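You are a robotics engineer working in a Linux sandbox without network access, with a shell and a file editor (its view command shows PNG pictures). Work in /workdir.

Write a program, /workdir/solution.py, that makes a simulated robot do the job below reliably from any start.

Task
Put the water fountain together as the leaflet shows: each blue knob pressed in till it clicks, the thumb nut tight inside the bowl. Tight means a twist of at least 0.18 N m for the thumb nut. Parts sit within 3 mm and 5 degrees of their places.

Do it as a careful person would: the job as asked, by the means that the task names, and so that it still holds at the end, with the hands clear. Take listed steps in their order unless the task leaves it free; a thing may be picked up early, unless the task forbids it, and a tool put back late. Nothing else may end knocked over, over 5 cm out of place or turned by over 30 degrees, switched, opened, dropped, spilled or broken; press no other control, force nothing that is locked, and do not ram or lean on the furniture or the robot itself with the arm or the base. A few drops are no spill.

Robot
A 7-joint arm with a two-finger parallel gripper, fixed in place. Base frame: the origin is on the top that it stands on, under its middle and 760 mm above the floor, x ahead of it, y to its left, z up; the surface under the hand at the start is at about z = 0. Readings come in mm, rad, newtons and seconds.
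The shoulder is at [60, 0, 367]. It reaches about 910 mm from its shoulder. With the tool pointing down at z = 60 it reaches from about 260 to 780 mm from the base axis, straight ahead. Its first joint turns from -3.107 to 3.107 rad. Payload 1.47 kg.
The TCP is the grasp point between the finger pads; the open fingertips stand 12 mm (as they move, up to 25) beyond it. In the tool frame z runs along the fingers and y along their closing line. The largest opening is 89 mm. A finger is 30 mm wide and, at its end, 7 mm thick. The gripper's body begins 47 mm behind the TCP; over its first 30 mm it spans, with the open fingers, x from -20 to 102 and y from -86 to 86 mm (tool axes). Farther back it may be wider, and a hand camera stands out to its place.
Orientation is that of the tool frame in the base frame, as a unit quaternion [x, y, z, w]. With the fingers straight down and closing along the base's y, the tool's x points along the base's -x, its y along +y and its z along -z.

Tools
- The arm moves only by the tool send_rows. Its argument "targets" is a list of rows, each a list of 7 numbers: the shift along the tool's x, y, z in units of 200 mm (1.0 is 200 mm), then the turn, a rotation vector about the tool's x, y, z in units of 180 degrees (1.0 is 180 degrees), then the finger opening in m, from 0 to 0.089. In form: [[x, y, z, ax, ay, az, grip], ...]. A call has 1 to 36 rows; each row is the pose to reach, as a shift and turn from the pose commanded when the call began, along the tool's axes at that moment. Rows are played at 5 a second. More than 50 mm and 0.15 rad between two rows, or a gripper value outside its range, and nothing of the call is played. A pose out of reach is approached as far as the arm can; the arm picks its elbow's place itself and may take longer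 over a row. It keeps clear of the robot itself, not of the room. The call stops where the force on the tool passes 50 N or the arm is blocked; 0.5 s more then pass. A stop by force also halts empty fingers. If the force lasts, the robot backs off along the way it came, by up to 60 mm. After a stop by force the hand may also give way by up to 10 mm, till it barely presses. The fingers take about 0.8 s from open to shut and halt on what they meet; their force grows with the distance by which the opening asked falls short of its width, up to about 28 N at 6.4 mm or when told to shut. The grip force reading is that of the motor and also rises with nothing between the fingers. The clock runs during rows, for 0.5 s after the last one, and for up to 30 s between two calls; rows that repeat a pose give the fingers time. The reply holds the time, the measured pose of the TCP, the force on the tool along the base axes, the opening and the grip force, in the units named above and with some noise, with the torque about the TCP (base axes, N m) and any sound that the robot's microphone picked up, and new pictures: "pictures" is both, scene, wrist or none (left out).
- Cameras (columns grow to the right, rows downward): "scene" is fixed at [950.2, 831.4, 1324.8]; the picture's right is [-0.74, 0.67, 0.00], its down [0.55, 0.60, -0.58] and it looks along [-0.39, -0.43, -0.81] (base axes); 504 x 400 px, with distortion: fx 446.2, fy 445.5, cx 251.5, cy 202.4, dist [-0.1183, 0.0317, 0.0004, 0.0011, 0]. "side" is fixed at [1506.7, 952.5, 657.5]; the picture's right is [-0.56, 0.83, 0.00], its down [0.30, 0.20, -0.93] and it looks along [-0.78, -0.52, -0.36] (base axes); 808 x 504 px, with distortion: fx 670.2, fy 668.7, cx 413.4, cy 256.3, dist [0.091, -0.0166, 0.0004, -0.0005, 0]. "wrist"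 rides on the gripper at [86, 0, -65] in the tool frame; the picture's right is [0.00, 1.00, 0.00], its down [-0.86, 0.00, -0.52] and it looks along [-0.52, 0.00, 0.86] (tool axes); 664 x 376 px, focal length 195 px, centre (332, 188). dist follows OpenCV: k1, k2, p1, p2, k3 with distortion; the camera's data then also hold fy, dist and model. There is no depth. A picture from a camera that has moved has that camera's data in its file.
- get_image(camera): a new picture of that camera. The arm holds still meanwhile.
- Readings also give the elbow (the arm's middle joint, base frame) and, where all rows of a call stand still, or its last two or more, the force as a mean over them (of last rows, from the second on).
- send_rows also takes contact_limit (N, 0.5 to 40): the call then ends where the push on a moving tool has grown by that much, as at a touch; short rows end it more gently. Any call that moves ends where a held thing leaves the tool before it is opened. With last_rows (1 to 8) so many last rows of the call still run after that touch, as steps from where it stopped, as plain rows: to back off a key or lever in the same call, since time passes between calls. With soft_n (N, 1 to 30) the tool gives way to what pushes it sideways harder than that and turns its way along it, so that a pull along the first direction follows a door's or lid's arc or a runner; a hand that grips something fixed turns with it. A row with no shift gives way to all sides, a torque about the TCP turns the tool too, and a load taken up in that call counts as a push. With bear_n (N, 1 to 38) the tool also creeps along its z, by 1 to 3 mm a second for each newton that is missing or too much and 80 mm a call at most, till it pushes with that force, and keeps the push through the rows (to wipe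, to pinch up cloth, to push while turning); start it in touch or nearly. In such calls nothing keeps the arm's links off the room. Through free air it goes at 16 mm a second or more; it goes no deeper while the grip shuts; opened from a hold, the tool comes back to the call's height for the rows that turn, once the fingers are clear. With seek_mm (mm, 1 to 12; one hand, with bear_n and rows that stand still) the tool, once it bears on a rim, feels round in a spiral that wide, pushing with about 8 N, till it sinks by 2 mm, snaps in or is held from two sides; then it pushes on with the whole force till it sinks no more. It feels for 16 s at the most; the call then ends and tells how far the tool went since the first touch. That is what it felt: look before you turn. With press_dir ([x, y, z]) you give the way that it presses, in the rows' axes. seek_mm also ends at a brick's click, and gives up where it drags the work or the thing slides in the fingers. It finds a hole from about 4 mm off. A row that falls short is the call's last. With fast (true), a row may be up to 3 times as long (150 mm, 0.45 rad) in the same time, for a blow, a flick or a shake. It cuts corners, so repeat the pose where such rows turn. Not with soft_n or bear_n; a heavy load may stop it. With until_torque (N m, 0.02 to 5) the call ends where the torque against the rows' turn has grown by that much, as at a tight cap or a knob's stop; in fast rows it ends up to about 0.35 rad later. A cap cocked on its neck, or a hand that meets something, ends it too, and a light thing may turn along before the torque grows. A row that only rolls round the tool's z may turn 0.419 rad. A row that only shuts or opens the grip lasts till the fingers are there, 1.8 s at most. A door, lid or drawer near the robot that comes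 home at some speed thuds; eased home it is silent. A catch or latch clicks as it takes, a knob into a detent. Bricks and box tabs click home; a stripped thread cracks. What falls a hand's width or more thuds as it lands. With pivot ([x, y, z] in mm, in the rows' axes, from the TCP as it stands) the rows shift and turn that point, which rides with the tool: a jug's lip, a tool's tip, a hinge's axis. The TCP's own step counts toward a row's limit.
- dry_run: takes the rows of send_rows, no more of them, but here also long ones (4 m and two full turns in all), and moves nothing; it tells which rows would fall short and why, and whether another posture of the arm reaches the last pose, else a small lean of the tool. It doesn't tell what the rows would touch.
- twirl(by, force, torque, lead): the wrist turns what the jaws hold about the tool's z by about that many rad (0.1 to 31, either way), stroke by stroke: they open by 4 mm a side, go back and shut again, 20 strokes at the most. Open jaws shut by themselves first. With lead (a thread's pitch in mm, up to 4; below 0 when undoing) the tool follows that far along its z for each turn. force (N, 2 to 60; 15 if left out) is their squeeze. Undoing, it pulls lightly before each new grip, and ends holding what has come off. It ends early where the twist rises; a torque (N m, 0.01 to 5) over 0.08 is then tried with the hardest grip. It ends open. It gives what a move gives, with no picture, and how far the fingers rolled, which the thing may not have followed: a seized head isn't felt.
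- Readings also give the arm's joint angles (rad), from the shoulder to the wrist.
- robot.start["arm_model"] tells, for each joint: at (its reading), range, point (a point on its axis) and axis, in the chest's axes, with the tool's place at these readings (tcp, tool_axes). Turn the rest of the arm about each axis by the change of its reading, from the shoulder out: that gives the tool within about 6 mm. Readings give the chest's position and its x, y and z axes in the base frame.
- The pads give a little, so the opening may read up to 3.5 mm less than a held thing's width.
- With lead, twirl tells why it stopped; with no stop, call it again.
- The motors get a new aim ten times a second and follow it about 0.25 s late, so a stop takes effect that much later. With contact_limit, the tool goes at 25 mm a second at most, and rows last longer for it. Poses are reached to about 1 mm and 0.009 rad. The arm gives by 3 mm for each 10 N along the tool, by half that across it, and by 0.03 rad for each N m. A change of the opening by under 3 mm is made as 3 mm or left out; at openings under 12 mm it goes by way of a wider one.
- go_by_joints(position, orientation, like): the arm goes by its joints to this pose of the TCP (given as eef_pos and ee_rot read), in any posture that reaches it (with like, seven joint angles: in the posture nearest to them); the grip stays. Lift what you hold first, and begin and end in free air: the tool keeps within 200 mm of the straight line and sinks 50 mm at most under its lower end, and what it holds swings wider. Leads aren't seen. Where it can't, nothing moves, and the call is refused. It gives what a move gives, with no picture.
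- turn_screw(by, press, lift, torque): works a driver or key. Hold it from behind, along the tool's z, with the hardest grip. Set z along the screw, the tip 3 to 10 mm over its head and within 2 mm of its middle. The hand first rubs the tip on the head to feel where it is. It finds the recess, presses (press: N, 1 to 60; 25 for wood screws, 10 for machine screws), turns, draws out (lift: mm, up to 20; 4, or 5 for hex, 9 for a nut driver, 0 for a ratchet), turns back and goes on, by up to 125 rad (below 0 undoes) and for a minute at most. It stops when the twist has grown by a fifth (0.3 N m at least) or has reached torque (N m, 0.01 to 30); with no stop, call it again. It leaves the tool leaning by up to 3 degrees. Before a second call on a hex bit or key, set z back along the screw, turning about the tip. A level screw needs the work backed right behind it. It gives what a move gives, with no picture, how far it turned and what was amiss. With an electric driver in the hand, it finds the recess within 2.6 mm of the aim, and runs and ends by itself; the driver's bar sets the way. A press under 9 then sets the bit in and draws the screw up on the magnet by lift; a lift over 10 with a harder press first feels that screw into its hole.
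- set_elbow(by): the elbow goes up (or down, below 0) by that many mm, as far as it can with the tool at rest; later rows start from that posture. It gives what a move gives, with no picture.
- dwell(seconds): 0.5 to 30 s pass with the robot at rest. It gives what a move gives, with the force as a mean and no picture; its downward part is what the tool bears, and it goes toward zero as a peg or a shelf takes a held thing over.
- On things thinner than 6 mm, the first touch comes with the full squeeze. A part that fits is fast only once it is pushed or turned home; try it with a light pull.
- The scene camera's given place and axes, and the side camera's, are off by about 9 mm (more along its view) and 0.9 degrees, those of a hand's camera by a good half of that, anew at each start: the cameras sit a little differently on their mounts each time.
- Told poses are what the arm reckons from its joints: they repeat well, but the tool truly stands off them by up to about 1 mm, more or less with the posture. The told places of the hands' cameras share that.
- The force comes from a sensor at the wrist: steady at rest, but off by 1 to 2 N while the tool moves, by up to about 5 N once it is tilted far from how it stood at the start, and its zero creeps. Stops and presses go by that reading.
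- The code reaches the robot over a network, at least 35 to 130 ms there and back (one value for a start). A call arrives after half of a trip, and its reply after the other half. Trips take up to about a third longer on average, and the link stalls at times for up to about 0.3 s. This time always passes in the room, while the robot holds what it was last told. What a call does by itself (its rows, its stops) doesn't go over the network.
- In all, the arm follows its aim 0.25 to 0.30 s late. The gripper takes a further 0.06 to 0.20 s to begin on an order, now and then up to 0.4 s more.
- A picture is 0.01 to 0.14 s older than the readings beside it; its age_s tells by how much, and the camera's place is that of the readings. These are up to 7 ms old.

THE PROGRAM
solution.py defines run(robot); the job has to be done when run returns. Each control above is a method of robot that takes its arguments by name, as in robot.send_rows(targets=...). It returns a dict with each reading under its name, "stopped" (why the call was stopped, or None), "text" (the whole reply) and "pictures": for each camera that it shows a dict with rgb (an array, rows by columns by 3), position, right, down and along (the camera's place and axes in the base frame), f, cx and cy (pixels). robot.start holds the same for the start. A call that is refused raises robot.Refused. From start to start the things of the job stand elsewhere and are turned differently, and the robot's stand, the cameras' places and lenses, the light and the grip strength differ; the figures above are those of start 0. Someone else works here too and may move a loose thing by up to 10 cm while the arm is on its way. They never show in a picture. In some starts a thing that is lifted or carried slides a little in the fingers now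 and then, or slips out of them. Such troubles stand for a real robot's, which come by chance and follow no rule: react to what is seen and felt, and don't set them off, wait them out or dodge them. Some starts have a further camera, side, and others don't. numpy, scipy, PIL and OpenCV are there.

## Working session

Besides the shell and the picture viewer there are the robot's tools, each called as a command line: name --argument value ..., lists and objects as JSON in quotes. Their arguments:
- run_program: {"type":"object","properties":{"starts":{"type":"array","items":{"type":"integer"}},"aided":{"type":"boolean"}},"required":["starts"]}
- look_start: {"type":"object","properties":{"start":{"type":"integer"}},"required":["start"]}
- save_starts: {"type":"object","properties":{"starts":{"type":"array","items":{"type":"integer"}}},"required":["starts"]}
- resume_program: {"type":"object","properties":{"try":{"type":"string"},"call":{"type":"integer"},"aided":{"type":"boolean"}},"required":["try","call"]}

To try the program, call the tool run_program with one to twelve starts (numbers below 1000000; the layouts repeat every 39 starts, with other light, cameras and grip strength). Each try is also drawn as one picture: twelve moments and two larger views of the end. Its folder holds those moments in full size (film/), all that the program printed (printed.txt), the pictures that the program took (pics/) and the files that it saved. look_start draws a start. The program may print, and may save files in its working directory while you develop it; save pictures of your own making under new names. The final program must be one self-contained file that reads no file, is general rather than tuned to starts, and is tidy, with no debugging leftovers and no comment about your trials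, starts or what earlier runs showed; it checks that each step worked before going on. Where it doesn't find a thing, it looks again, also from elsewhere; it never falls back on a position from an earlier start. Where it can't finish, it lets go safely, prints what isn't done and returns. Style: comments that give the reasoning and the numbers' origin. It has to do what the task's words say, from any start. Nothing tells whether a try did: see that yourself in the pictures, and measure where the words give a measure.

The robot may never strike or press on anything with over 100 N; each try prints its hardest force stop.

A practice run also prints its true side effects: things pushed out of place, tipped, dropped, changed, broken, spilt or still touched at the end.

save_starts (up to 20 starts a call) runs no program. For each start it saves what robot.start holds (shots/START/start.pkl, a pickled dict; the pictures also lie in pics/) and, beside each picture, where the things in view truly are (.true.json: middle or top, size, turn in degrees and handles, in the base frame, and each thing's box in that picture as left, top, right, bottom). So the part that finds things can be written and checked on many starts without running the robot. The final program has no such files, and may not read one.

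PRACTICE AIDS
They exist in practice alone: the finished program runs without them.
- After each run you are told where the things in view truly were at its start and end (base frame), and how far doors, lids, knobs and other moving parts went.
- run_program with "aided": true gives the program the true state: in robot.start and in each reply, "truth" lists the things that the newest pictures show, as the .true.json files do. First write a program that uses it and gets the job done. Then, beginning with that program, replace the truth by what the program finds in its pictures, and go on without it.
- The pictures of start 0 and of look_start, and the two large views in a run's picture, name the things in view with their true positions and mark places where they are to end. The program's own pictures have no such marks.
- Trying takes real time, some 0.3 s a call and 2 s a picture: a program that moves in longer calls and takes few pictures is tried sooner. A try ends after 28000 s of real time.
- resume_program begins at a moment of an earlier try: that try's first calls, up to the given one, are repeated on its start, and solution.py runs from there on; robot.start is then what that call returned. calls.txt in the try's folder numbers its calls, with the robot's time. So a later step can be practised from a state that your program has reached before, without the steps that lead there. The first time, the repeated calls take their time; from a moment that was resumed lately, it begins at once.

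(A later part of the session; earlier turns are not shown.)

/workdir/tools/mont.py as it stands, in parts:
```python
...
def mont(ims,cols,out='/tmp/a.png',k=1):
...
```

```bash
cd /workdir; cat dev/base0.py dev/kin0.py dev/cal0.py
```

```text
import numpy as np, pickle, os, time
from scipy.spatial.transform import Rotation as Ro
np.set_printoptions(precision=2,suppress=True,linewidth=200)
def down(yaw, tilt=0.0):
    """tool x horizontal azimuth yaw (deg); tilt>0 turns tool z toward tool x"""
    c,s=np.cos(np.radians(yaw)),np.sin(np.radians(yaw))
    R=np.array([[c,s,0],[s,-c,0],[0,0,-1.]])
    return R@Ro.from_rotvec([0,np.radians(tilt),0]).as_matrix()
CAMP=np.array([86.3,0,-64.6]); 
class Arm:
    def __init__(s,robot):
        s.r=robot; s.take(robot.start); s.grip=0.089; s.shots=[]
    def take(s,d):
        if 'eef_pos' in d:
            s.d=d; s.p=np.array(d['eef_pos'],float); s.R=Ro.from_quat(d['ee_rot']).as_matrix(); s.q=np.array(d['joint angles'])
        return d
    def rows(s,p,R,grip=None,step=40,astep=0.12,hold=0):
        if grip is not None: s.grip=grip/1000
        dp=s.R.T@(np.array(p,float)-s.p); dr=Ro.from_matrix(s.R.T@R).as_rotvec()
        n=int(max(1,np.ceil(np.linalg.norm(dp)/step),np.ceil(np.linalg.norm(dr)/astep)))
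        return [[*(dp*min(1,k/n)/200),*(dr*min(1,k/n)/np.pi),s.grip] for k in range(1,n+1+hold)]
    def move(s,p,R=None,grip=None,step=40,astep=0.12,hold=0,**kw):
        if R is None: R=s.R
        while True:
            rows=s.rows(p,R,grip,step,astep,hold)
            d=s.take(s.r.send_rows(targets=[list(map(float,r)) for r in rows[:36]],**kw))
            if len(rows)<=36 or d['stopped']: break
        if d['stopped']: print('STOP',d['stopped'])
        return d
    def joints(s,p,R,like=None):
        kw={} if like is None else dict(like=list(map(float,like)))
        return s.take(s.r.go_by_joints(position=list(map(float,p)),orientation=list(map(float,Ro.from_matrix(R).as_quat())),**kw))
    def shot(s,tag,cam='wrist'):
        d=s.r.get_image(camera=cam); s.take(d)
        s.shots.append(dict(tag=tag,cam=cam,pic=d['pictures'][cam],p=s.p.copy(),R=s.R.copy(),q=s.q.copy(),width=s.d['width'],truth=d.get('truth')))
        pickle.dump(s.shots,open('shots.pkl','wb'))
        return d
    def look(s,target,yaw,dist,tilt=31.1,tag=''):
        R=down(yaw,tilt); al=R@np.array([-.517,0,.856])
        p=np.array(target)-al*dist-R@CAMP
        s.move(p,R,hold=1); s.shot(tag)
        print(tag,'err',s.p-p,np.degrees(Ro.from_matrix(s.R.T@R).as_rotvec()),s.q)
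from kin0 import Kin
def _go(s,p,R):
    if not hasattr(s,'kin'): s.kin=Kin(s.r.start if 'arm_model' in s.r.start else pickle.load(open('/workdir/shots/0/start.pkl','rb')))
    q,ok=s.kin.solve(np.array(p,float),R)
    try:
        s.joints(p,R,like=q)
    except s.r.Refused as e:
        print('refused',p,ok,q,e); return False
    return True
Arm.go=_go
def _snap(s,tag,pictures='wrist',n=2):
    if s.d["finger_force"]<5: s.grip=min(.089,s.d["width"]/1000)
    d=s.take(s.r.send_rows(targets=[[0,0,0,0,0,0,s.grip]]*n,pictures=pictures))
    for c,pic in d['pictures'].items():
        s.shots.append(dict(tag=tag,cam=c,pic=pic,p=s.p.copy(),R=s.R.copy(),q=s.q.copy(),width=s.d['width'],truth=d.get('truth')))
    pickle.dump(s.shots,open('shots.pkl','wb'))
    return d
Arm.snap=_snap
def _view(s,target,yaw,dist,tilt,tag):
    R=down(yaw,tilt); al=R@np.array([-.517,0,.856])
    p=np.array(target)-al*dist-R@CAMP
    if s.go(p,R):
        s.snap(tag); print(tag,s.p,'err',s.p-p,np.degrees(Ro.from_matrix(s.R.T@R).as_rotvec()),s.q)
Arm.view=_view
def tip(w): return np.sqrt(3025-(w/2-8.98)**2)-30.04
def _say(s,tag,d=None):
    d=d or s.d
    extra=[l for l in d['text'].split('\n') if not l.startswith(('t:','eef_pos','ee_rot','contact_force','moment','width','finger_force','joint angles','elbow','chest'))]
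    print(f"{tag}: t={d['t']} p={s.p} F={d['contact_force']} M={d['moment']} w={d['width']} ff={d['finger_force']}",extra)
Arm.say=_say
def _bear(s,n,seek=None,dirn=None,rows=10,**kw):
    if seek: kw['seek_mm']=seek
    if dirn is not None: kw['press_dir']=[float(v) for v in s.R.T@np.array(dirn,float)]
    d=s.take(s.r.send_rows(targets=[[0,0,0,0,0,0,s.grip]]*rows,bear_n=n,**kw)); s.say('bear'); return d
Arm.bear=_bear
def things(d,name): return [t for t in d['truth'] if t['name']==name]
def U(deg): return np.array([np.cos(np.radians(deg)),np.sin(np.radians(deg)),0])
Z=np.array([0,0,1.])
import numpy as np
from scipy.spatial.transform import Rotation as Ro
class Kin:
    def __init__(s,start):
        m=start['arm_model']
        s.at=np.array(m['at']); s.lo,s.hi=np.array(m['range']).T
        s.point=np.array(m['point'])+start['chest position']; s.tcp=np.array(m['tcp'])+start['chest position']
        s.axis=np.array(m['axis']); s.axis/=np.linalg.norm(s.axis,axis=1)[:,None]
        s.axes=Ro.from_matrix(np.array(m['tool_axes']).T).as_matrix()
        s.K=np.array([np.cross(np.eye(3),a) for a in s.axis])
    def fk(s,q):
        q=np.atleast_2d(q); n=len(q); R=np.tile(np.eye(3),(n,1,1)); t=np.zeros((n,3)); P=[];A=[]
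        for i in range(7):
            P.append(R@s.point[i]+t); A.append(R@s.axis[i])
            d=(q[:,i]-s.at[i])[:,None,None]
            R=R@(np.eye(3)+np.sin(d)*s.K[i]+(1-np.cos(d))*(s.K[i]@s.K[i]))
            t=P[-1]-R@s.point[i]
        return R@s.tcp+t,R@s.axes,np.stack(P,1),np.stack(A,1)
    def ik(s,p,R,q,steps=60,pull=0.15):
        q=np.array(np.atleast_2d(q),float)
        for k in range(steps):
            tp,tR,P,A=s.fk(q)
            e=np.hstack([(p-tp)/300,Ro.from_matrix(R@tR.transpose(0,2,1)).as_rotvec()])
            J=np.concatenate([np.cross(A,tp[:,None]-P)/300,A],2).transpose(0,2,1)
            Ji=J.transpose(0,2,1)@np.linalg.inv(J@J.transpose(0,2,1)+2e-4*np.eye(6))
            want=np.zeros_like(q)
            if k<steps-8:
                want[:,2]=-pull*q[:,2]
                want+=0.5*(np.clip(q,s.lo+.35,s.hi-.35)-q)*(pull>0)
            dq=(Ji@(e-(J@want[...,None])[...,0])[...,None])[...,0]+want
            dq/=np.maximum(1,np.abs(dq).max(1,keepdims=True)/0.35)
            q=np.clip(q+dq,s.lo+.02,s.hi-.02)
        tp,tR,P,A=s.fk(q)
        ok=(np.linalg.norm(p-tp,axis=1)<1)&(Ro.from_matrix(R@tR.transpose(0,2,1)).magnitude()<.01)
        return q,ok
    def solve(s,p,R):
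        az=np.arctan2(p[1],p[0]-60)
        seeds=np.array([[az,0,0,2.2,q5,1.0,q7] for q5 in(-1.3,0,1.3) for q7 in(-2,0,2)])
        q,ok=s.ik(np.array(p,float),R,seeds)
        cost=q[:,2]**2+.15*q[:,4]**2+.05*q[:,6]**2+1e3*~ok+(q[:,5]<0)*.3
        i=cost.argmin(); return q[i],ok[i]
import pickle,numpy as np,cv2,sys,time
from scipy.spatial.transform import Rotation as Ro
np.set_printoptions(precision=3,suppress=True,linewidth=200)
NOMP=np.array([86.2,0,-64.6]); NOMR=np.array([[0,1,0],[-.8557,0,-.5175],[-.5175,0,.8557]]).T
def told(s,src):
    p=s['pic']
    if src=='cam':
        return p['position'],Ro.from_matrix(np.array([p['right'],p['down'],p['along']]).T).as_matrix()
    return s['p']+s['R']@NOMP,s['R']@NOMR
def cam(s,th,src='cam'):
    c,R=told(s,src)
    return c+R@th[:3],R@Ro.from_rotvec(th[3:6]/300).as_matrix()
def proj(s,th,X,src='cam'):
    c,R=cam(s,th,src); Y=(X-c)@R; z=np.maximum(Y[...,2:],1)
    u=Y[...,:2]/z
    f=s['pic']['f']*(1+th[7]/300)
    return u*f*(1+th[8]/1000*(u**2).sum(-1,keepdims=True))+[s['pic']['cx']-.5,s['pic']['cy']-.5]
def handmask():
    m=np.ones((376,664),np.uint8)
    cv2.fillPoly(m,[np.array([[20,376],[130,290],[215,205],[275,205],[275,320],[389,320],[389,205],[449,205],[534,290],[644,376]])],0)
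    m[:3]=0;m[-3:]=0;m[:,:3]=0;m[:,-3:]=0
    return m
def calibrate(S,src='cam',free=(0,1,2,3,4,5,6),verbose=False):
    th=np.zeros(9)
    G=[];M=[]
    for s in S:
        rgb=cv2.GaussianBlur(s['pic']['rgb'].astype(np.float32),(0,0),1)+4
        L=np.log(rgb); hm=handmask()
        ch=np.dstack([L[...,0]-L[...,2],L[...,1]-(L[...,0]+L[...,2])/2])
        med=np.median(ch[60:250,200:464].reshape(-1,2),0)
        non=((np.abs(ch[...,0]-med[0])>.35*med[0])|(np.abs(ch[...,1]-med[1])>.1)).astype(np.uint8)
        non=cv2.dilate(cv2.morphologyEx(non,cv2.MORPH_OPEN,np.ones((7,7),np.uint8)),np.ones((15,15),np.uint8))
        M.append((hm&(1-non)).astype(np.float32))
        G.append(s['pic']['rgb'].astype(np.float32).mean(2))
    for step,sig,its in((5,2,4),(3,1.5,3),(2,1.2,4)):
        X=np.stack(np.meshgrid(np.arange(200,760,step),np.arange(-330,600,step),[0.],indexing='ij'),-1)[:,:,0].astype(float)
        for it in range(its):
            X[...,2]=th[6]
            I=[];W=[];J=[]
            for s,g,m in zip(S,G,M):
                uv=proj(s,th,X,src).astype(np.float32)
                c,R=cam(s,th,src)
                dist=np.linalg.norm(X-c,axis=2)
                w=cv2.remap(m,uv,None,cv2.INTER_LINEAR)*(c[2]/dist>.6)
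                gs=cv2.GaussianBlur(g,(0,0),max(.3,step*.5*195/c[2]))
                r=cv2.remap(gs,uv,None,cv2.INTER_LINEAR,borderMode=cv2.BORDER_REPLICATE)
                r=cv2.GaussianBlur(r,(0,0),sig)/(cv2.GaussianBlur(r,(0,0),sig*3)+3)-1
                w=cv2.erode((w>.99).astype(np.uint8),np.ones((7,7),np.uint8)).astype(np.float32)
                gx,gy=np.gradient(r,step)
                # ground shift of the ray per parameter
                ray=(X-c)@R
                jj=[]
                for k in free:
                    t=th.copy();t[k]+=.1
                    c2,R2=cam(s,t,src); u=ray[...,:2]/ray[...,2:]
                    u=u*(1-(k==7)*.1/300-(k==8)*.1/1000*(u**2).sum(-1,keepdims=True))
                    d=np.dstack([u,np.ones(u.shape[:2])])@R2.T
                    Y=c2+d*((t[6]-c2[2])/np.minimum(d[...,2:],-1e-3))
                    jj.append(-((Y[...,0]-X[...,0])*gx+(Y[...,1]-X[...,1])*gy)/.1)
                I.append(r);W.append(w);J.append(np.stack(jj,-1).astype(np.float32))
            I=np.array(I);W=np.array(W);J=np.array(J)*W[...,None]
            for _ in range(2):
                sw=W.sum(0)+1e-6; T=(W*I).sum(0)/sw; res=I-T
                if _==0: W=W/(1+(res/.1)**2)
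            Jc=J-(W[...,None]*J).sum(0)/sw[...,None]
            ok=W>0; A=Jc[ok].astype(float);b=res[ok];w=W[ok]
            H=(A*w[:,None]).T@A; d=-np.linalg.solve(H+1e-4*np.eye(len(free)),(A*w[:,None]).T@b)
            th[list(free)]+=d*1.3
            if verbose: print(step,th,np.sqrt((w*b*b).sum()/w.sum()))
    print(src,th,'rms',np.sqrt((w*b*b).sum()/w.sum()))
    # residual shift for each view across the planks
    print([round(float((W[i]*res[i]*np.gradient(I[i],step)[0]).sum()/(W[i]*np.gradient(I[i],step)[0]**2).sum()),2) for i in range(len(S))])
    return th,I,W
if __name__=='__main__':
    S=[s for s in pickle.load(open('runs/004_start13/shots.pkl','rb')) if s['tag'].startswith('cal')]
    t=time.time()
    th,I,W=calibrate(S,verbose=True);print(time.time()-t)
    sys.path.insert(0,'tools'); from mont import mont
    mont([np.clip((128+i*300)*(.4+.6*(w>0)),0,255).astype(np.uint8) for i,w in zip(I,W)],4)
    calibrate(S,'tool'); calibrate(S,'cam',range(9)); calibrate(S[:6]);calibrate(S[6:]+S[:1])
```

```bash
cd /workdir; cat tools/*.py; cat solution.py
```

```text
import json,pickle,numpy as np,cv2,glob
def truth(s):
    T=[]
    for c in ['scene','side','wrist']:
        try: L=json.load(open(f'/workdir/shots/{s}/pics/000_{c}.true.json'))['things']
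        except: continue
        for t in L:
            if not any(u['name']==t['name'] and u['centre']==t['centre'] for u in T): T.append(t)
    return T
if __name__=='__main__':
  tiles=[]
  for s in range(39):
    T=truth(s)
    im=np.full((300,500,3),255,np.uint8)
    k=1/3.2
    P=lambda x,y:(int(250-y*k),int(250-x*k))
    cv2.circle(im,P(0,0),5,(0,0,0),-1)
    for t in T:
        x,y,z=t['centre'];n=t['name'];a=np.radians(t['yaw'])
        if n in('knob holder','leaflet'):
            sx,sy=t['size'][:2]
            R=np.array([[np.cos(a),-np.sin(a)],[np.sin(a),np.cos(a)]])
            pts=[P(*(R@[i*sx/2,j*sy/2]+[x,y])) for i,j in[(-1,-1),(1,-1),(1,1),(-1,1)]]
            cv2.polylines(im,[np.array(pts)],True,(0,100,150))
        elif n=='tap cross':
            for q in range(4):
                b=a+q*np.pi/2
                cv2.line(im,P(x,y),P(x+102*np.cos(b),y+102*np.sin(b)),(100,100,100),2)
        elif n=='tap knob':
            cv2.circle(im,P(x,y),4,(255,0,0) if t['tilt']>45 else (0,0,255),-1)
        elif n=='thumb nut':
            cv2.circle(im,P(x,y),6,(0,150,200) if t['tilt']>45 else (0,0,255),-1)
        else:
            cv2.circle(im,P(x,y),int(t['size'][0]/2*k),(0,0,0)); cv2.putText(im,n.split()[1][:2],(P(x,y)[0]-8,P(x,y)[1]+4),0,0.4,(0,0,0))
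    cv2.putText(im,str(s),(5,20),0,0.7,(0,0,0))
    cv2.rectangle(im,(0,0),(499,299),(0,0,0))
    tiles.append(im)
    print(s,len(T),[(t['name'][:9],t['tilt'],t['centre'][2]) for t in T if (t['name'] in('tap knob',) and (t['tilt']!=90 or t['centre'][2]!=12)) or (t['name']=='thumb nut' and t['tilt']!=93) or (t['name'] not in ('tap knob','thumb nut') and t['tilt']!=0)], {t['name']:t['size'] for t in T}=={t['name']:t['size'] for t in truth(0)})
  tiles.append(tiles[0]*0)
  for h in range(2):
    cv2.imwrite(f'/tmp/lay{h}.png',np.vstack([np.hstack(tiles[h*20+r*4:h*20+r*4+4]) for r in range(5)]))
import sys,pickle,cv2,numpy as np
def mont(ims,cols,out='/tmp/a.png',k=1):
    ims=[cv2.resize(i,None,fx=k,fy=k,interpolation=cv2.INTER_CUBIC) if k!=1 else i for i in ims]
    h=max(i.shape[0] for i in ims);w=max(i.shape[1] for i in ims)
    rows=(len(ims)+cols-1)//cols
    o=np.zeros((rows*h,cols*w,3),np.uint8)
    for n,i in enumerate(ims):
        if i.ndim==2: i=np.dstack([i]*3)
        o[n//cols*h:n//cols*h+i.shape[0],n%cols*w:n%cols*w+i.shape[1]]=i
    cv2.imwrite(out,o)
if __name__=='__main__':
    S=pickle.load(open(sys.argv[1]+'/shots.pkl','rb'))
    sel=sys.argv[4:]
    ims=[]
    for n,s in enumerate(S):
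        if sel and s['tag'] not in sel and str(n) not in sel: continue
        im=s['pic']['rgb'][:,:,::-1].copy(); cv2.putText(im,f"{n} {s['tag']}",(3,14),0,0.5,(0,255,255)); ims.append(im)
    mont(ims,int(sys.argv[2]),k=float(sys.argv[3]))
import sys,re
t=open(sys.argv[1]+'/printed.txt').read()
t=re.sub(r"\{'name': '([a-z ]+)', 'centre': (\[.*?\]), 'size': \[.*?\], 'yaw': (.*?), 'tilt': (.*?), 'foot_top_z': \[.*?\]\}",r"<\1 \2 y\3 t\4>",t)
t=re.sub(r"<tap knob \[[^\]]*12\.0\] y\S+ t90>,? ?","",t)
t=re.sub(r'"joints allow a turn about the tool.s z of: \[.*?\]",? ?','',t)
t=t.replace('; the commanded pose is now the measured one','').replace('.0,',',').replace('.0]',']')
print(t)
import sys; sys.path[:0]=['/workdir/dev','/workdir/tools']
from cal0 import *; from mont import mont
def plane(s,th,o,u,v,ur,vr,k=6,grid=10):
    a=np.arange(ur[0],ur[1],1/k);b=np.arange(vr[1],vr[0],-1/k)
    X=np.array(o)+a[None,:,None]*np.array(u)+b[:,None,None]*np.array(v)
    im=cv2.remap(s['pic']['rgb'][:,:,::-1],proj(s,th,X).astype(np.float32),None,cv2.INTER_CUBIC)
    im=np.clip((im/255.)**.8*255,0,255).astype(np.uint8)
    for x in range(-200,300,grid):
        for y in range(-200,300,grid):
            cv2.circle(im,(int((x-ur[0])*k),int((vr[1]-y)*k)),1,(0,255,0),-1)
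        cv2.putText(im,str(x),(int((x-ur[0])*k)-8,12),0,.35,(0,255,255)); cv2.putText(im,str(x),(0,int((vr[1]-x)*k)+4),0,.35,(0,255,255))
    return im
def prof(s,th,xy,ur,vr,k=6,grid=10):
    c,R=cam(s,th); d=np.r_[xy,0]-c; u=np.array([d[1],-d[0],0]);u/=np.linalg.norm(u)
    print(s['tag'],'cam dist',np.hypot(*d[:2]).round(1),'h',c[2].round(1))
    return plane(s,th,np.r_[xy,0],u,[0,0,1],ur,vr,k,grid)
if __name__=='__main__':
    A=pickle.load(open('runs/004_start13/shots.pkl','rb'));D={s['tag']:s for s in A}
    th,_,_=calibrate([s for s in A if s['tag'].startswith('cal')],free=range(6))
    ims=[prof(D['footside2'],th,[400,90],(-40,40),(70,170),8,5),prof(D['lidside'],th,[430,262],(-40,40),(10,80),8,5),prof(D['sieveside'],th,[385,425],(-40,40),(-20,60),8,5)]
    mont(ims,3)
    ims=[prof(D['bowlside'],th,[245,-230],(-80,80),(-30,110),4),prof(D['crossside'],th,[431,-126],(-30,30),(-10,60),9,5),plane(D['cal6'],th,[431,-126,38],[1,0,0],[0,1,0],(-110,110),(-110,110),3)]
    mont(ims,3,out='/tmp/b.png')
import sys,os; sys.path.insert(0,'/workdir/dev')
from base0 import *
def run(robot):
    a=Arm(robot); a.grip=.045
    def st(d): return [(t['yaw']) for t in d['truth'] if t['name'] in('thumb nut','fountain foot')]
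    a.move(a.p,grip=0); a.move(a.p,hold=3)
    for k in range(22):
        M=[]
        a.take(robot.send_rows(targets=[[0,0,0,0,0,.0125*j/np.pi,0] for j in range(1,5)]))
        M.append(a.d['moment'][2])
        for j in range(3):
            d=a.take(robot.send_rows(targets=[[0,0,0,0,0,.005/np.pi,0]],**({'pictures':'wrist'} if j==2 else {}))); M.append(d['moment'][2])
        print(k,np.degrees(np.arctan2(a.R[1,0],a.R[0,0])).round(1),M,d['width'],d['contact_force'],st(d))
```

View /workdir/start0/pics/000_side.png

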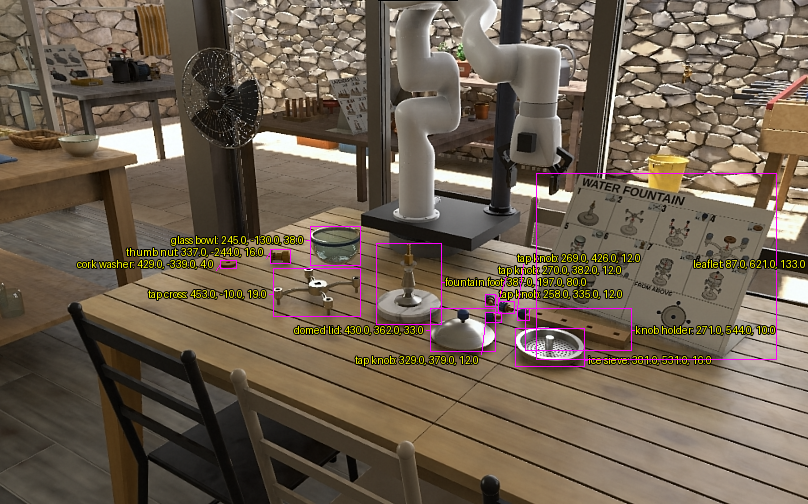

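```bash
cd /workdir; python tools/mont.py runs/004_start13 3 1 0 1 2 3 4 5 6 7 8; python -c "
import pickle
S=pickle.load(open('runs/004_start13/shots.pkl','rb'))
for i,s in enumerate(S): print(i,s['tag'],s['cam'],s['p'].round(),s['pic']['position'].round())
print(S[0]['pic'].keys()); print(S[0]['truth'])
d=pickle.load(open('shots/0/start.pkl','rb')); print(d.keys()); print(d['arm_model']); print(d['text'])
"
```

```text
0 cal0 wrist [423.  -0. 322.] [481.   0. 412.]
1 cal1 wrist [396. 416. 322.] [438. 458. 412.]
2 cal2 wrist [ 367. -264.  322.] [ 412. -302.  412.]
3 cal3 wrist [450. -22. 322.] [450. -81. 412.]
4 cal4 wrist [450. 122. 322.] [450. 182. 412.]
5 cal5 wrist [534.   9. 302.] [483.  39. 393.]
6 cal6 wrist [580.  -1. 108.] [580.  73. 187.]
7 cal7 wrist [578.  -1. 108.] [652.  -1. 186.]
8 cal8 wrist [580.   2. 108.] [580. -72. 187.]
9 cal9 wrist [605.  -9. 106.] [530. -51. 171.]
10 hand0_89 side [ 300. -480.  330.] [ 279. -828.  574.]
11 f89 wrist [ 300. -480.  330.] [ 386. -480.  395.]
12 hand0_50 side [ 300. -480.  330.] [ 279. -828.  574.]
13 f50 wrist [ 300. -480.  330.] [ 386. -480.  395.]
14 hand0_23 side [ 300. -480.  330.] [ 279. -828.  574.]
15 f23 wrist [ 300. -480.  330.] [ 386. -480.  395.]
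16 hand0_0 side [ 300. -480.  330.] [ 279. -828.  574.]
17 f0 wrist [ 300. -480.  330.] [ 386. -480.  395.]
18 hand-90_89 side [ 300. -480.  330.] [ 279. -828.  574.]
19 f89 wrist [ 300. -480.  330.] [ 300. -566.  394.]
20 hand-90_50 side [ 300. -480.  330.] [ 279. -828.  574.]
21 f50 wrist [ 300. -480.  330.] [ 300. -566.  394.]
22 hand-90_23 side [ 300. -480.  330.] [ 279. -828.  574.]
23 f23 wrist [ 300. -480.  330.] [ 300. -566.  394.]
24 hand-90_0 side [ 300. -480.  330.] [ 279. -828.  574.]
25 f0 wrist [ 300. -480.  330.] [ 300. -566.  394.]
26 footside wrist [488.  90. 193.] [594.  90. 178.]
27 footside2 wrist [424.  90. 185.] [529.  90. 161.]
28 crossside wrist [ 508. -126.  120.] [ 614. -125.  142.]
29 lidside wrist [490. 262. 129.] [596. 262. 151.]
30 sieveside wrist [445. 425. 109.] [551. 425. 131.]
31 bowlside wrist [ 284. -296.  141.] [ 337. -387.  163.]
32 leaf wrist [307. 509. 289.] [413. 493. 301.]
33 leaf2 wrist [220. 522. 242.] [326. 506. 254.]
dict_keys(['position', 'right', 'down', 'along', 'f', 'cx', 'cy', 'age_s', 'rgb'])
[{'name': 'fountain foot', 'centre': [400.0, 90.0, 80.0], 'size': [144.0, 144.0, 160.0], 'yaw': 90.0, 'tilt': 0, 'foot_top_z': [0.0, 160.0]}, {'name': 'tap cross', 'centre': [431.0, -126.0, 19.0], 'size': [205.0, 205.0, 38.0], 'yaw': 129.0, 'tilt': 0, 'foot_top_z': [0.0, 38.0]}, {'name': 'cork washer', 'centre': [234.0, -339.0, 4.0], 'size': [42.0, 40.0, 8.0], 'yaw': 75.0, 'tilt': 0, 'foot_top_z': [0.0, 8.0]}, {'name': 'glass bowl', 'centre': [245.0, -230.0, 38.0], 'size': [128.0, 128.0, 75.0], 'yaw': 90.0, 'tilt': 0, 'foot_top_z': [0.0, 75.0]}, {'name': 'ice sieve', 'centre': [385.0, 425.0, 16.0], 'size': [132.0, 132.0, 32.0], 'yaw': 90.0, 'tilt': 0, 'foot_top_z': [0.0, 32.0]}, {'name': 'domed lid', 'centre': [430.0, 262.0, 33.0],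 'size': [132.0, 132.0, 65.0], 'yaw': 90.0, 'tilt': 0, 'foot_top_z': [0.0, 65.0]}, {'name': 'tap knob', 'centre': [287.0, 613.0, 12.0], 'size': [23.0, 23.0, 34.0], 'yaw': 13.0, 'tilt': 90, 'foot_top_z': [0.0, 23.0]}, {'name': 'tap knob', 'centre': [321.0, 219.0, 12.0], 'size': [23.0, 23.0, 34.0], 'yaw': -25.0, 'tilt': 90, 'foot_top_z': [0.0, 23.0]}, {'name': 'tap knob', 'centre': [264.0, 449.0, 25.0], 'size': [23.0, 23.0, 34.0], 'yaw': 95.0, 'tilt': 0, 'foot_top_z': [8.0, 42.0]}, {'name': 'tap knob', 'centre': [319.0, 567.0, 12.0], 'size': [23.0, 23.0, 34.0], 'yaw': -159.0, 'tilt': 90, 'foot_top_z': [0.0, 23.0]}, {'name': 'thumb nut', 'centre': [381.0, -326.0, 16.0], 'size': [36.0, 34.0, 49.0], 'yaw': 89.0, 'tilt': 93, 'foot_top_z': [-2.0, 34.0]}]
dict_keys(['stopped', 'text', 't', 'eef_pos', 'ee_rot', 'contact_force', 'moment', 'width', 'finger_force', 'joint angles', 'elbow', 'chest position', 'chest axes', 'pictures', 'arm_model'])
{'at': [1.1212, -0.13317, 0.1124, 2.33385, 0.0178, 0.94038, -1.91847], 'range': [[-3.05433, 3.05433], [-2.02458, 2.05949], [-3.05433, 3.05433], [-0.05236, 3.15905], [-3.05433, 3.05433], [-1.65806, 3.10669], [-3.05433, 3.05433]], 'point': [[60.0, 0.0, 0.0], [60.0, 0.0, 0.0], [43.1, -35.0, 290.4], [60.3, 14.1, 297.4], [169.2, 317.5, 158.0], [169.2, 317.5, 158.0], [195.2, 388.8, 61.0]], 'axis': [[0.0, 0.0, 1.0], [-0.9006, 0.4346, 0.0], [-0.0577, -0.1196, 0.9912], [-0.9432, 0.3318, -0.0149], [0.2762, 0.7589, -0.5897], [-0.9398, 0.3417, -0.0005], [0.0004, -0.0005, -1.0]], 'slides': [False, False, False, False, False, False, False], 'tcp': [195.2, 388.8, -88.8], 'tool_axes': [[-1.0, 0.001, -0.0003], [0.001, 1.0, -0.0005], [0.0004, -0.0005, -1.0]]}
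t: 0.0
eef_pos: [195.3, 388.8, 278.0]
ee_rot: [0.001, 1.0, 0.0, 0.0]
contact_force: [0.0, 0.0, 0.0]
moment: [0.0, 0.0, 0.0]
width: 88.7
finger_force: 0.1
joint angles: [1.121, -0.133, 0.112, 2.334, 0.017, 0.941, -1.918]
elbow: [60.1, 14.0, 664.0]
chest position: [0.0, 0.2, 367.1]
chest axes: [[1.0, 0.0, 0.0], [0.0, 1.0, 0.0], [0.0, 0.0, 1.0]]
```

View /tmp/a.png

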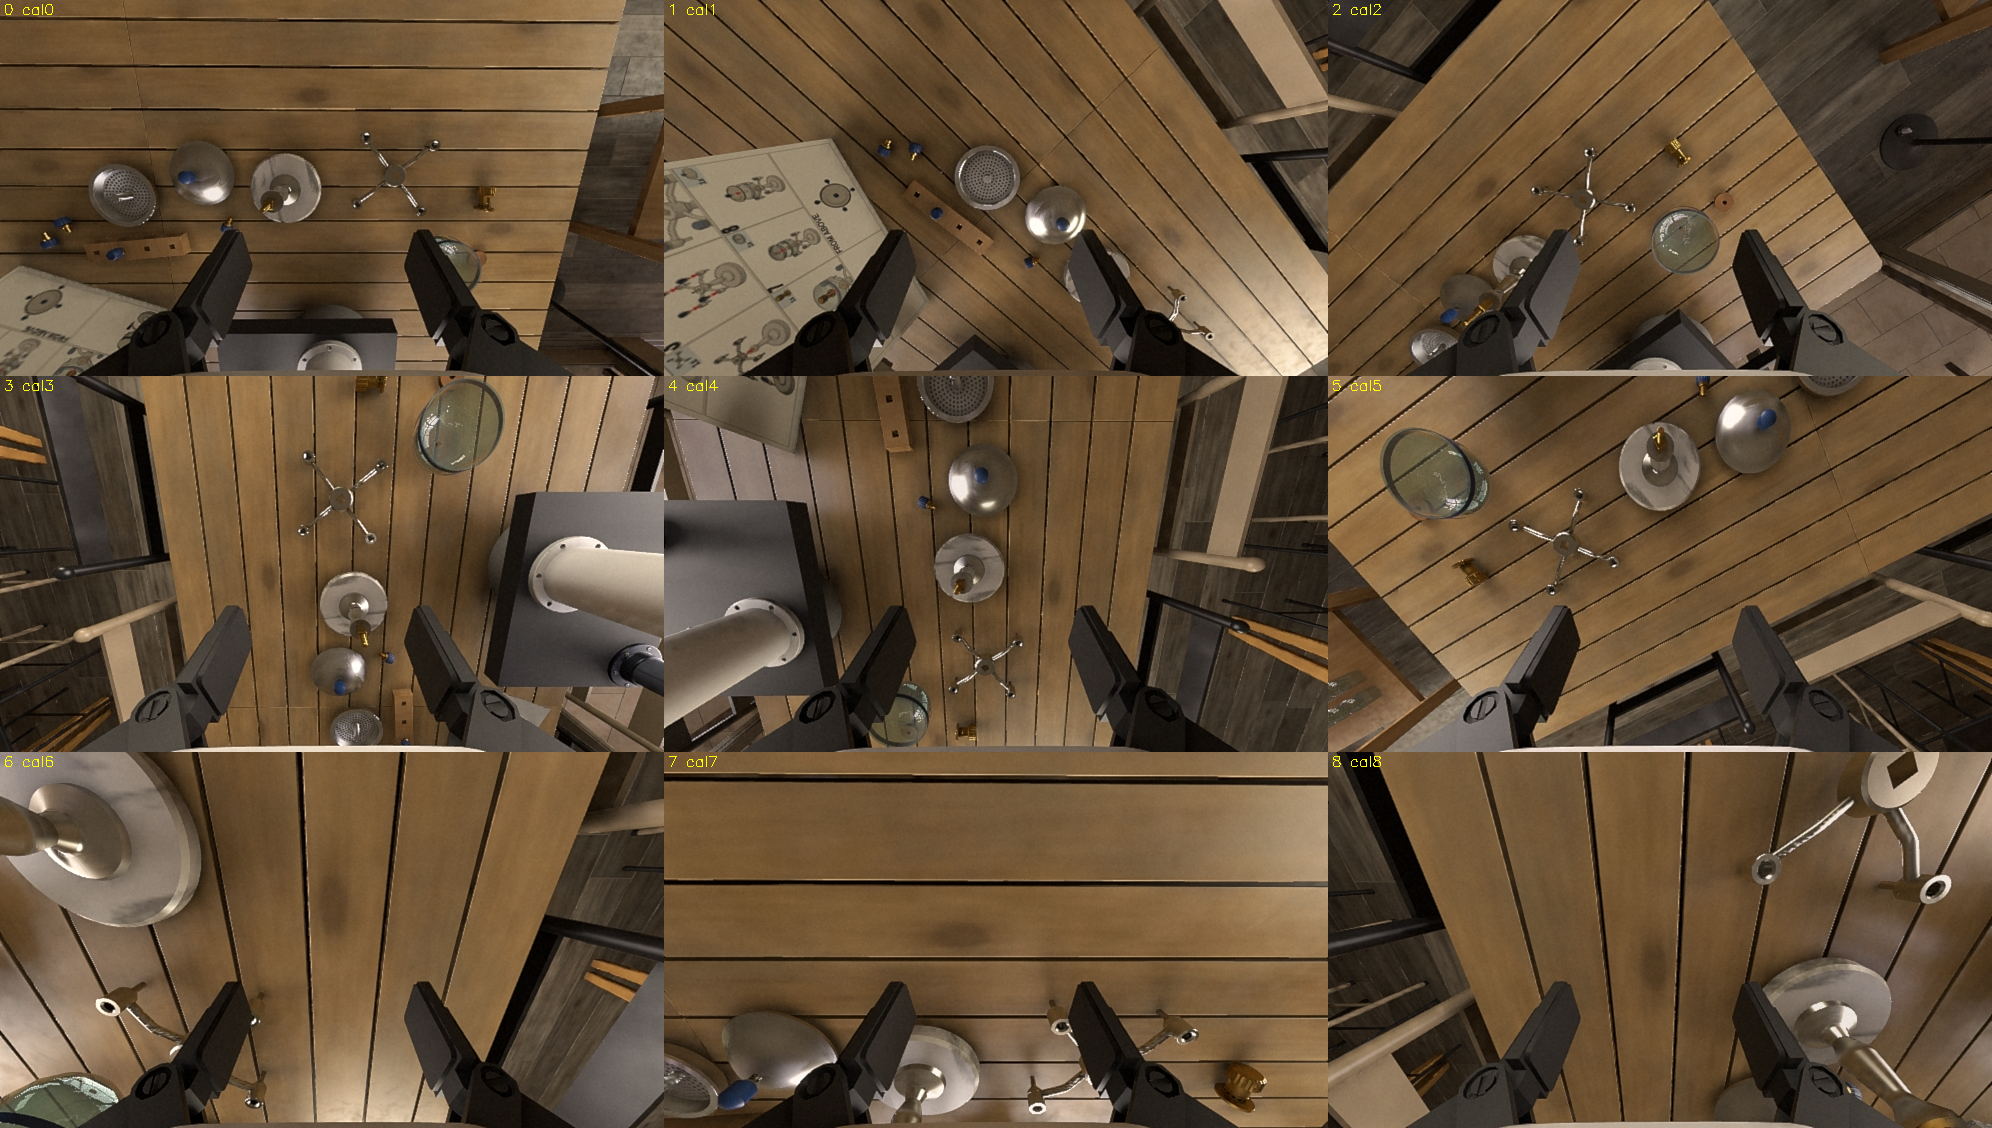

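```bash
cd /workdir; df -h . | tail -1; ls runs/004_start13 runs/004_start13/pics | head -30; cat runs/004_start13/pics/$(ls runs/004_start13/pics | grep json | sed -n 8p); echo; head -c 900 runs/005_start2/calls.txt; python - <<'E'
import pickle,numpy as np,cv2,sys
sys.path.insert(0,'tools'); from mont import mont
np.set_printoptions(precision=2,suppress=True,linewidth=200)
for s in range(39):
    d=pickle.load(open(f'shots/{s}/start.pkl','rb'))
    print(s,d['eef_pos'],np.array(d['ee_rot']),np.array(d['joint angles']),d['chest position'],d['elbow'])
mont([pickle.load(open(f'shots/{s}/start.pkl','rb'))['pictures']['scene']['rgb'][60:330,40:440,::-1] for s in range(0,39,2)],5)
E
```

```text
/dev/vda        252G  1.8G   80G   3% /
runs/004_start13:
calls.txt
film
film.png
pics
printed.txt
shots.pkl
solution.py

runs/004_start13/pics:
000_scene.json
000_scene.png
000_side.json
000_side.png
000_wrist.json
000_wrist.png
002_wrist.json
002_wrist.png
005_wrist.json
005_wrist.png
007_wrist.json
007_wrist.png
010_wrist.json
010_wrist.png
013_wrist.json
013_wrist.png
015_wrist.json
015_wrist.png
018_wrist.json
018_wrist.png
{"position": [449.6, 181.5, 412.0], "right": [1.0, -0.0014, -0.0005], "down": [-0.0012, -0.9807, 0.1955], "along": [-0.0008, -0.1955, -0.9807], "f": 195.3, "cx": 332.0, "cy": 188.0, "age_s": 0.015}
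1 3.0 s go_by_joints
2 4.5 s send_rows
3 5.6 s send_rows
4 8.8 s send_rows
5 9.9 s send_rows
6 11.7 s send_rows
7 12.7 s send_rows
8 14.6 s send_rows
9 16.1 s send_rows
10 18.4 s send_rows
11 19.4 s send_rows
12 22.8 s send_rows
13 24.2 s send_rows
14 32.5 s send_rows
15 34.0 s send_rows
16 35.8 s send_rows
17 37.0 s send_rows
18 38.1 s send_rows
19 38.3 s get_image
20 39.4 s send_rows
21 42.7 s go_by_joints
22 44.1 s send_rows
23 45.2 s send_rows
24 48.8 s send_rows
25 49.8 s send_rows
26 51.1 s send_rows
27 52.2 s send_rows
28 54.3 s send_rows
29 55.4 s send_rows
30 60.5 s go_by_joints
31 62.2 s send_rows
32 63.3 s send_rows
33 63.5 s get_image
34 65.0 s send_rows
35 66.5 s send_rows
36 79.8 s send_rows
37 81.2 s send_rows
38 81.4 s get_image
39 83.5 s send_rows
40 84.8 s send_rows
41 85.8 s send_rows
42 87.1 s send_rows
43 90.4 s go_by_joints
44 92.6 s send_rows
45 93.7 s send_rows
460 [195.3, 388.8, 278.0] [0. 1. 0. 0.] [ 1.12 -0.13  0.11  2.33  0.02  0.94 -1.92] [0.0, 0.2, 367.1] [60.1, 14.0, 664.0]
1 [460.4, -47.0, 337.1] [0. 1. 0. 0.] [-1.63 -0.88  1.16  2.19  0.8   1.46  2.36] [-0.0, -0.0, 366.9] [121.1, 210.0, 569.0]
2 [446.7, 120.9, 327.8] [0. 1. 0. 0.] [ 1.65 -0.62 -1.14  2.23 -0.59  1.26 -2.35] [-0.1, 0.1, 367.0] [119.0, -148.0, 617.8]
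3 [434.0, 60.1, 358.7] [ 0.  1. -0.  0.] [ 1.49 -0.79 -1.02  2.23 -0.66  1.43 -2.4 ] [0.1, 0.2, 367.0] [90.0, -191.9, 592.9]
4 [260.1, 279.6, 336.3] [0. 1. 0. 0.] [ 0.81 -0.44  0.12  2.44  0.06  1.14 -2.24] [0.1, 0.2, 367.0] [2.2, -52.1, 653.9]
5 [462.3, -21.3, 297.2] [ 0.  1.  0. -0.] [ 1.5   1.04 -1.91  2.25  0.95  1.48  2.33] [-0.1, 0.1, 367.0] [126.0, 239.7, 530.1]
6 [438.7, 304.4, 347.8] [0. 1. 0. 0.] [ 0.56  0.04  0.12  1.93 -0.01  1.17 -2.46] [-0.1, -0.0, 367.0] [111.0, 38.8, 657.9]
7 [452.6, 282.8, 326.2] [0. 1. 0. 0.] [ 0.47  0.05  0.16  1.98 -0.01  1.11 -2.51] [0.1, -0.0, 366.9] [116.1, 38.1, 656.8]
8 [448.5, -26.9, 311.9] [0. 1. 0. 0.] [-1.71  0.97  1.97  2.27 -0.87  1.45 -2.5 ] [-0.1, -0.0, 367.2] [75.9, -235.0, 549.0]
9 [451.6, -103.1, 298.0] [-0.  1.  0.  0.] [-1.81 -0.94  1.24  2.25  0.89  1.41  2.18] [0.0, -0.1, 366.9] [161.0, 209.1, 552.9]
10 [509.5, -159.8, 274.4] [0. 1. 0. 0.] [ 0.04  0.09 -0.4   2.1   0.04  0.96  2.77] [-0.2, -0.0, 366.8] [135.0, -17.0, 655.1]
11 [454.3, 90.0, 293.7] [0. 1. 0. 0.] [ 1.57 -0.57 -1.2   2.3  -0.59  1.14 -2.44] [-0.1, -0.0, 367.1] [108.9, -143.2, 623.0]
12 [407.1, 174.0, 326.1] [0. 1. 0. 0.] [ 1.28 -0.37 -0.74  2.31 -0.28  1.12 -2.44] [-0.1, -0.0, 367.1] [74.1, -77.9, 654.1]
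13 [435.4, -156.2, 332.1] [0. 1. 0. 0.] [-1.03 -0.26  0.59  2.25  0.16  1.11  2.62] [-0.0, 0.1, 367.1] [68.8, 43.0, 661.0]
14 [155.0, 348.5, 278.6] [0. 1. 0. 0.] [ 1.19 -0.31  0.11  2.5   0.04  0.95 -1.87] [0.2, 0.1, 367.1] [39.9, -33.9, 662.0]
15 [419.1, -280.3, 308.1] [0. 1. 0. 0.] [-0.71 -0.03  0.05  2.13  0.    1.04  2.48] [0.1, 0.0, 366.9] [94.9, -26.9, 661.1]
16 [257.8, 304.1, 287.9] [ 0.  1. -0. -0.] [ 0.86 -0.32  0.13  2.48  0.05  0.98 -2.19] [0.0, 0.0, 367.1] [28.0, -27.0, 661.9]
17 [310.3, 345.9, 270.9] [-0.  1. -0. -0.] [ 0.82 -0.07  0.12  2.29  0.01  0.93 -2.21] [0.1, -0.0, 367.1] [77.0, 28.0, 663.0]
18 [169.1, 324.0, 310.1] [0. 1. 0. 0.] [ 1.13 -0.42  0.11  2.5   0.05  1.06 -1.94] [0.0, 0.1, 366.9] [24.2, -62.9, 656.1]
19 [453.5, -171.8, 308.2] [0. 1. 0. 0.] [-0.82 -0.12  0.4   2.22  0.06  1.03  2.69] [0.1, 0.0, 367.1] [83.0, 4.9, 663.8]
20 [367.2, 170.1, 304.2] [0. 1. 0. 0.] [ 1.03 -0.43 -0.48  2.48 -0.22  1.06 -2.44] [-0.1, 0.0, 367.0] [40.0, -81.0, 653.1]
21 [457.6, -68.2, 298.8] [-0.  1.  0. -0.] [-1.71 -0.93  1.24  2.25  0.88  1.4   2.27] [-0.2, -0.1, 367.0] [141.1, 216.2, 555.0]
22 [498.9, -190.4, 269.4] [0. 1. 0. 0.] [-0.31  0.09 -0.1   2.1   0.01  0.94  2.72] [0.2, -0.1, 367.1] [133.9, -29.1, 654.0]
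23 [453.7, -93.4, 325.4] [-0.  1.  0.  0.] [-1.78 -0.94  1.18  2.2   0.85  1.47  2.21] [-0.1, -0.1, 367.0] [155.0, 210.2, 556.2]
24 [525.2, -99.5, 259.4] [-0.  1.  0.  0.] [ 1.11  0.85 -1.59  2.06  0.91  1.27  2.29] [-0.2, -0.0, 367.0] [204.1, 174.1, 561.1]
25 [465.4, -262.1, 262.6] [0. 1. 0. 0.] [-0.88  0.12  0.31  2.1  -0.05  0.93  2.6 ] [-0.1, -0.1, 367.1] [127.1, -55.0, 652.0]
26 [462.7, 17.2, 284.2] [0. 1. 0. 0.] [ 1.36 -0.53 -1.2   2.33 -0.55  1.09 -2.66] [-0.0, -0.2, 367.1] [79.9, -138.2, 630.0]
27 [167.4, 418.9, 261.5] [0. 1. 0. 0.] [ 1.21 -0.04  0.11  2.29  0.01  0.9  -1.83] [-0.1, 0.1, 366.8] [69.1, 40.0, 662.0]
28 [300.0, 285.6, 273.1] [0. 1. 0. 0.] [ 0.74 -0.26  0.12  2.47  0.04  0.93 -2.3 ] [0.0, -0.1, 367.0] [37.8, -12.1, 664.1]
29 [487.5, -6.7, 343.4] [0. 1. 0. 0.] [ 1.62 -0.92 -1.22  2.09 -0.84  1.51 -2.48] [-0.1, -0.2, 367.1] [120.1, -218.9, 559.9]
30 [335.4, 270.3, 267.9] [ 0.  1.  0. -0.] [ 0.68 -0.2   0.09  2.44  0.02  0.91 -2.38] [-0.1, -0.1, 366.9] [51.0, -1.0, 665.0]
31 [293.4, -257.5, 313.5] [0. 1. 0. 0.] [-0.93 -0.4   0.09  2.47  0.04  1.07  2.27] [0.0, 0.2, 367.0] [24.0, 55.8, 656.9]
32 [458.6, -66.9, 352.6] [-0.  1. -0.  0.] [-1.71 -0.92  1.13  2.15  0.81  1.52  2.29] [0.0, 0.1, 367.1] [137.0, 211.1, 562.0]
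33 [399.3, -236.4, 308.2] [0. 1. 0. 0.] [-0.78 -0.17  0.17  2.28  0.03  1.03  2.51] [-0.2, 0.2, 367.1] [67.7, 4.0, 665.0]
34 [455.1, 83.4, 299.5] [0. 1. 0. 0.] [ 1.56 -0.6  -1.2   2.29 -0.61  1.18 -2.44] [-0.1, -0.1, 367.0] [108.0, -149.8, 619.0]
35 [353.9, 131.7, 351.0] [-0.  1. -0. -0.] [ 1.14 -0.65 -0.59  2.44 -0.36  1.28 -2.39] [-0.0, 0.0, 367.0] [28.0, -140.9, 627.0]
36 [256.5, 340.1, 268.7] [-0.  1.  0.  0.] [ 0.92 -0.18  0.12  2.41  0.03  0.91 -2.12] [0.0, -0.1, 366.8] [54.1, 2.0, 665.0]
37 [459.3, -59.8, 312.4] [-0.  1. -0.  0.] [-1.68 -0.92  1.21  2.23  0.85  1.42  2.3 ] [0.1, 0.1, 367.0] [133.0, 215.0, 560.1]
38 [341.5, 127.9, 357.2] [0. 1. 0. 0.] [ 0.98 -0.65 -0.45  2.47 -0.28  1.29 -2.44] [0.0, -0.1, 367.0] [0.9, -129.1, 629.3]
```

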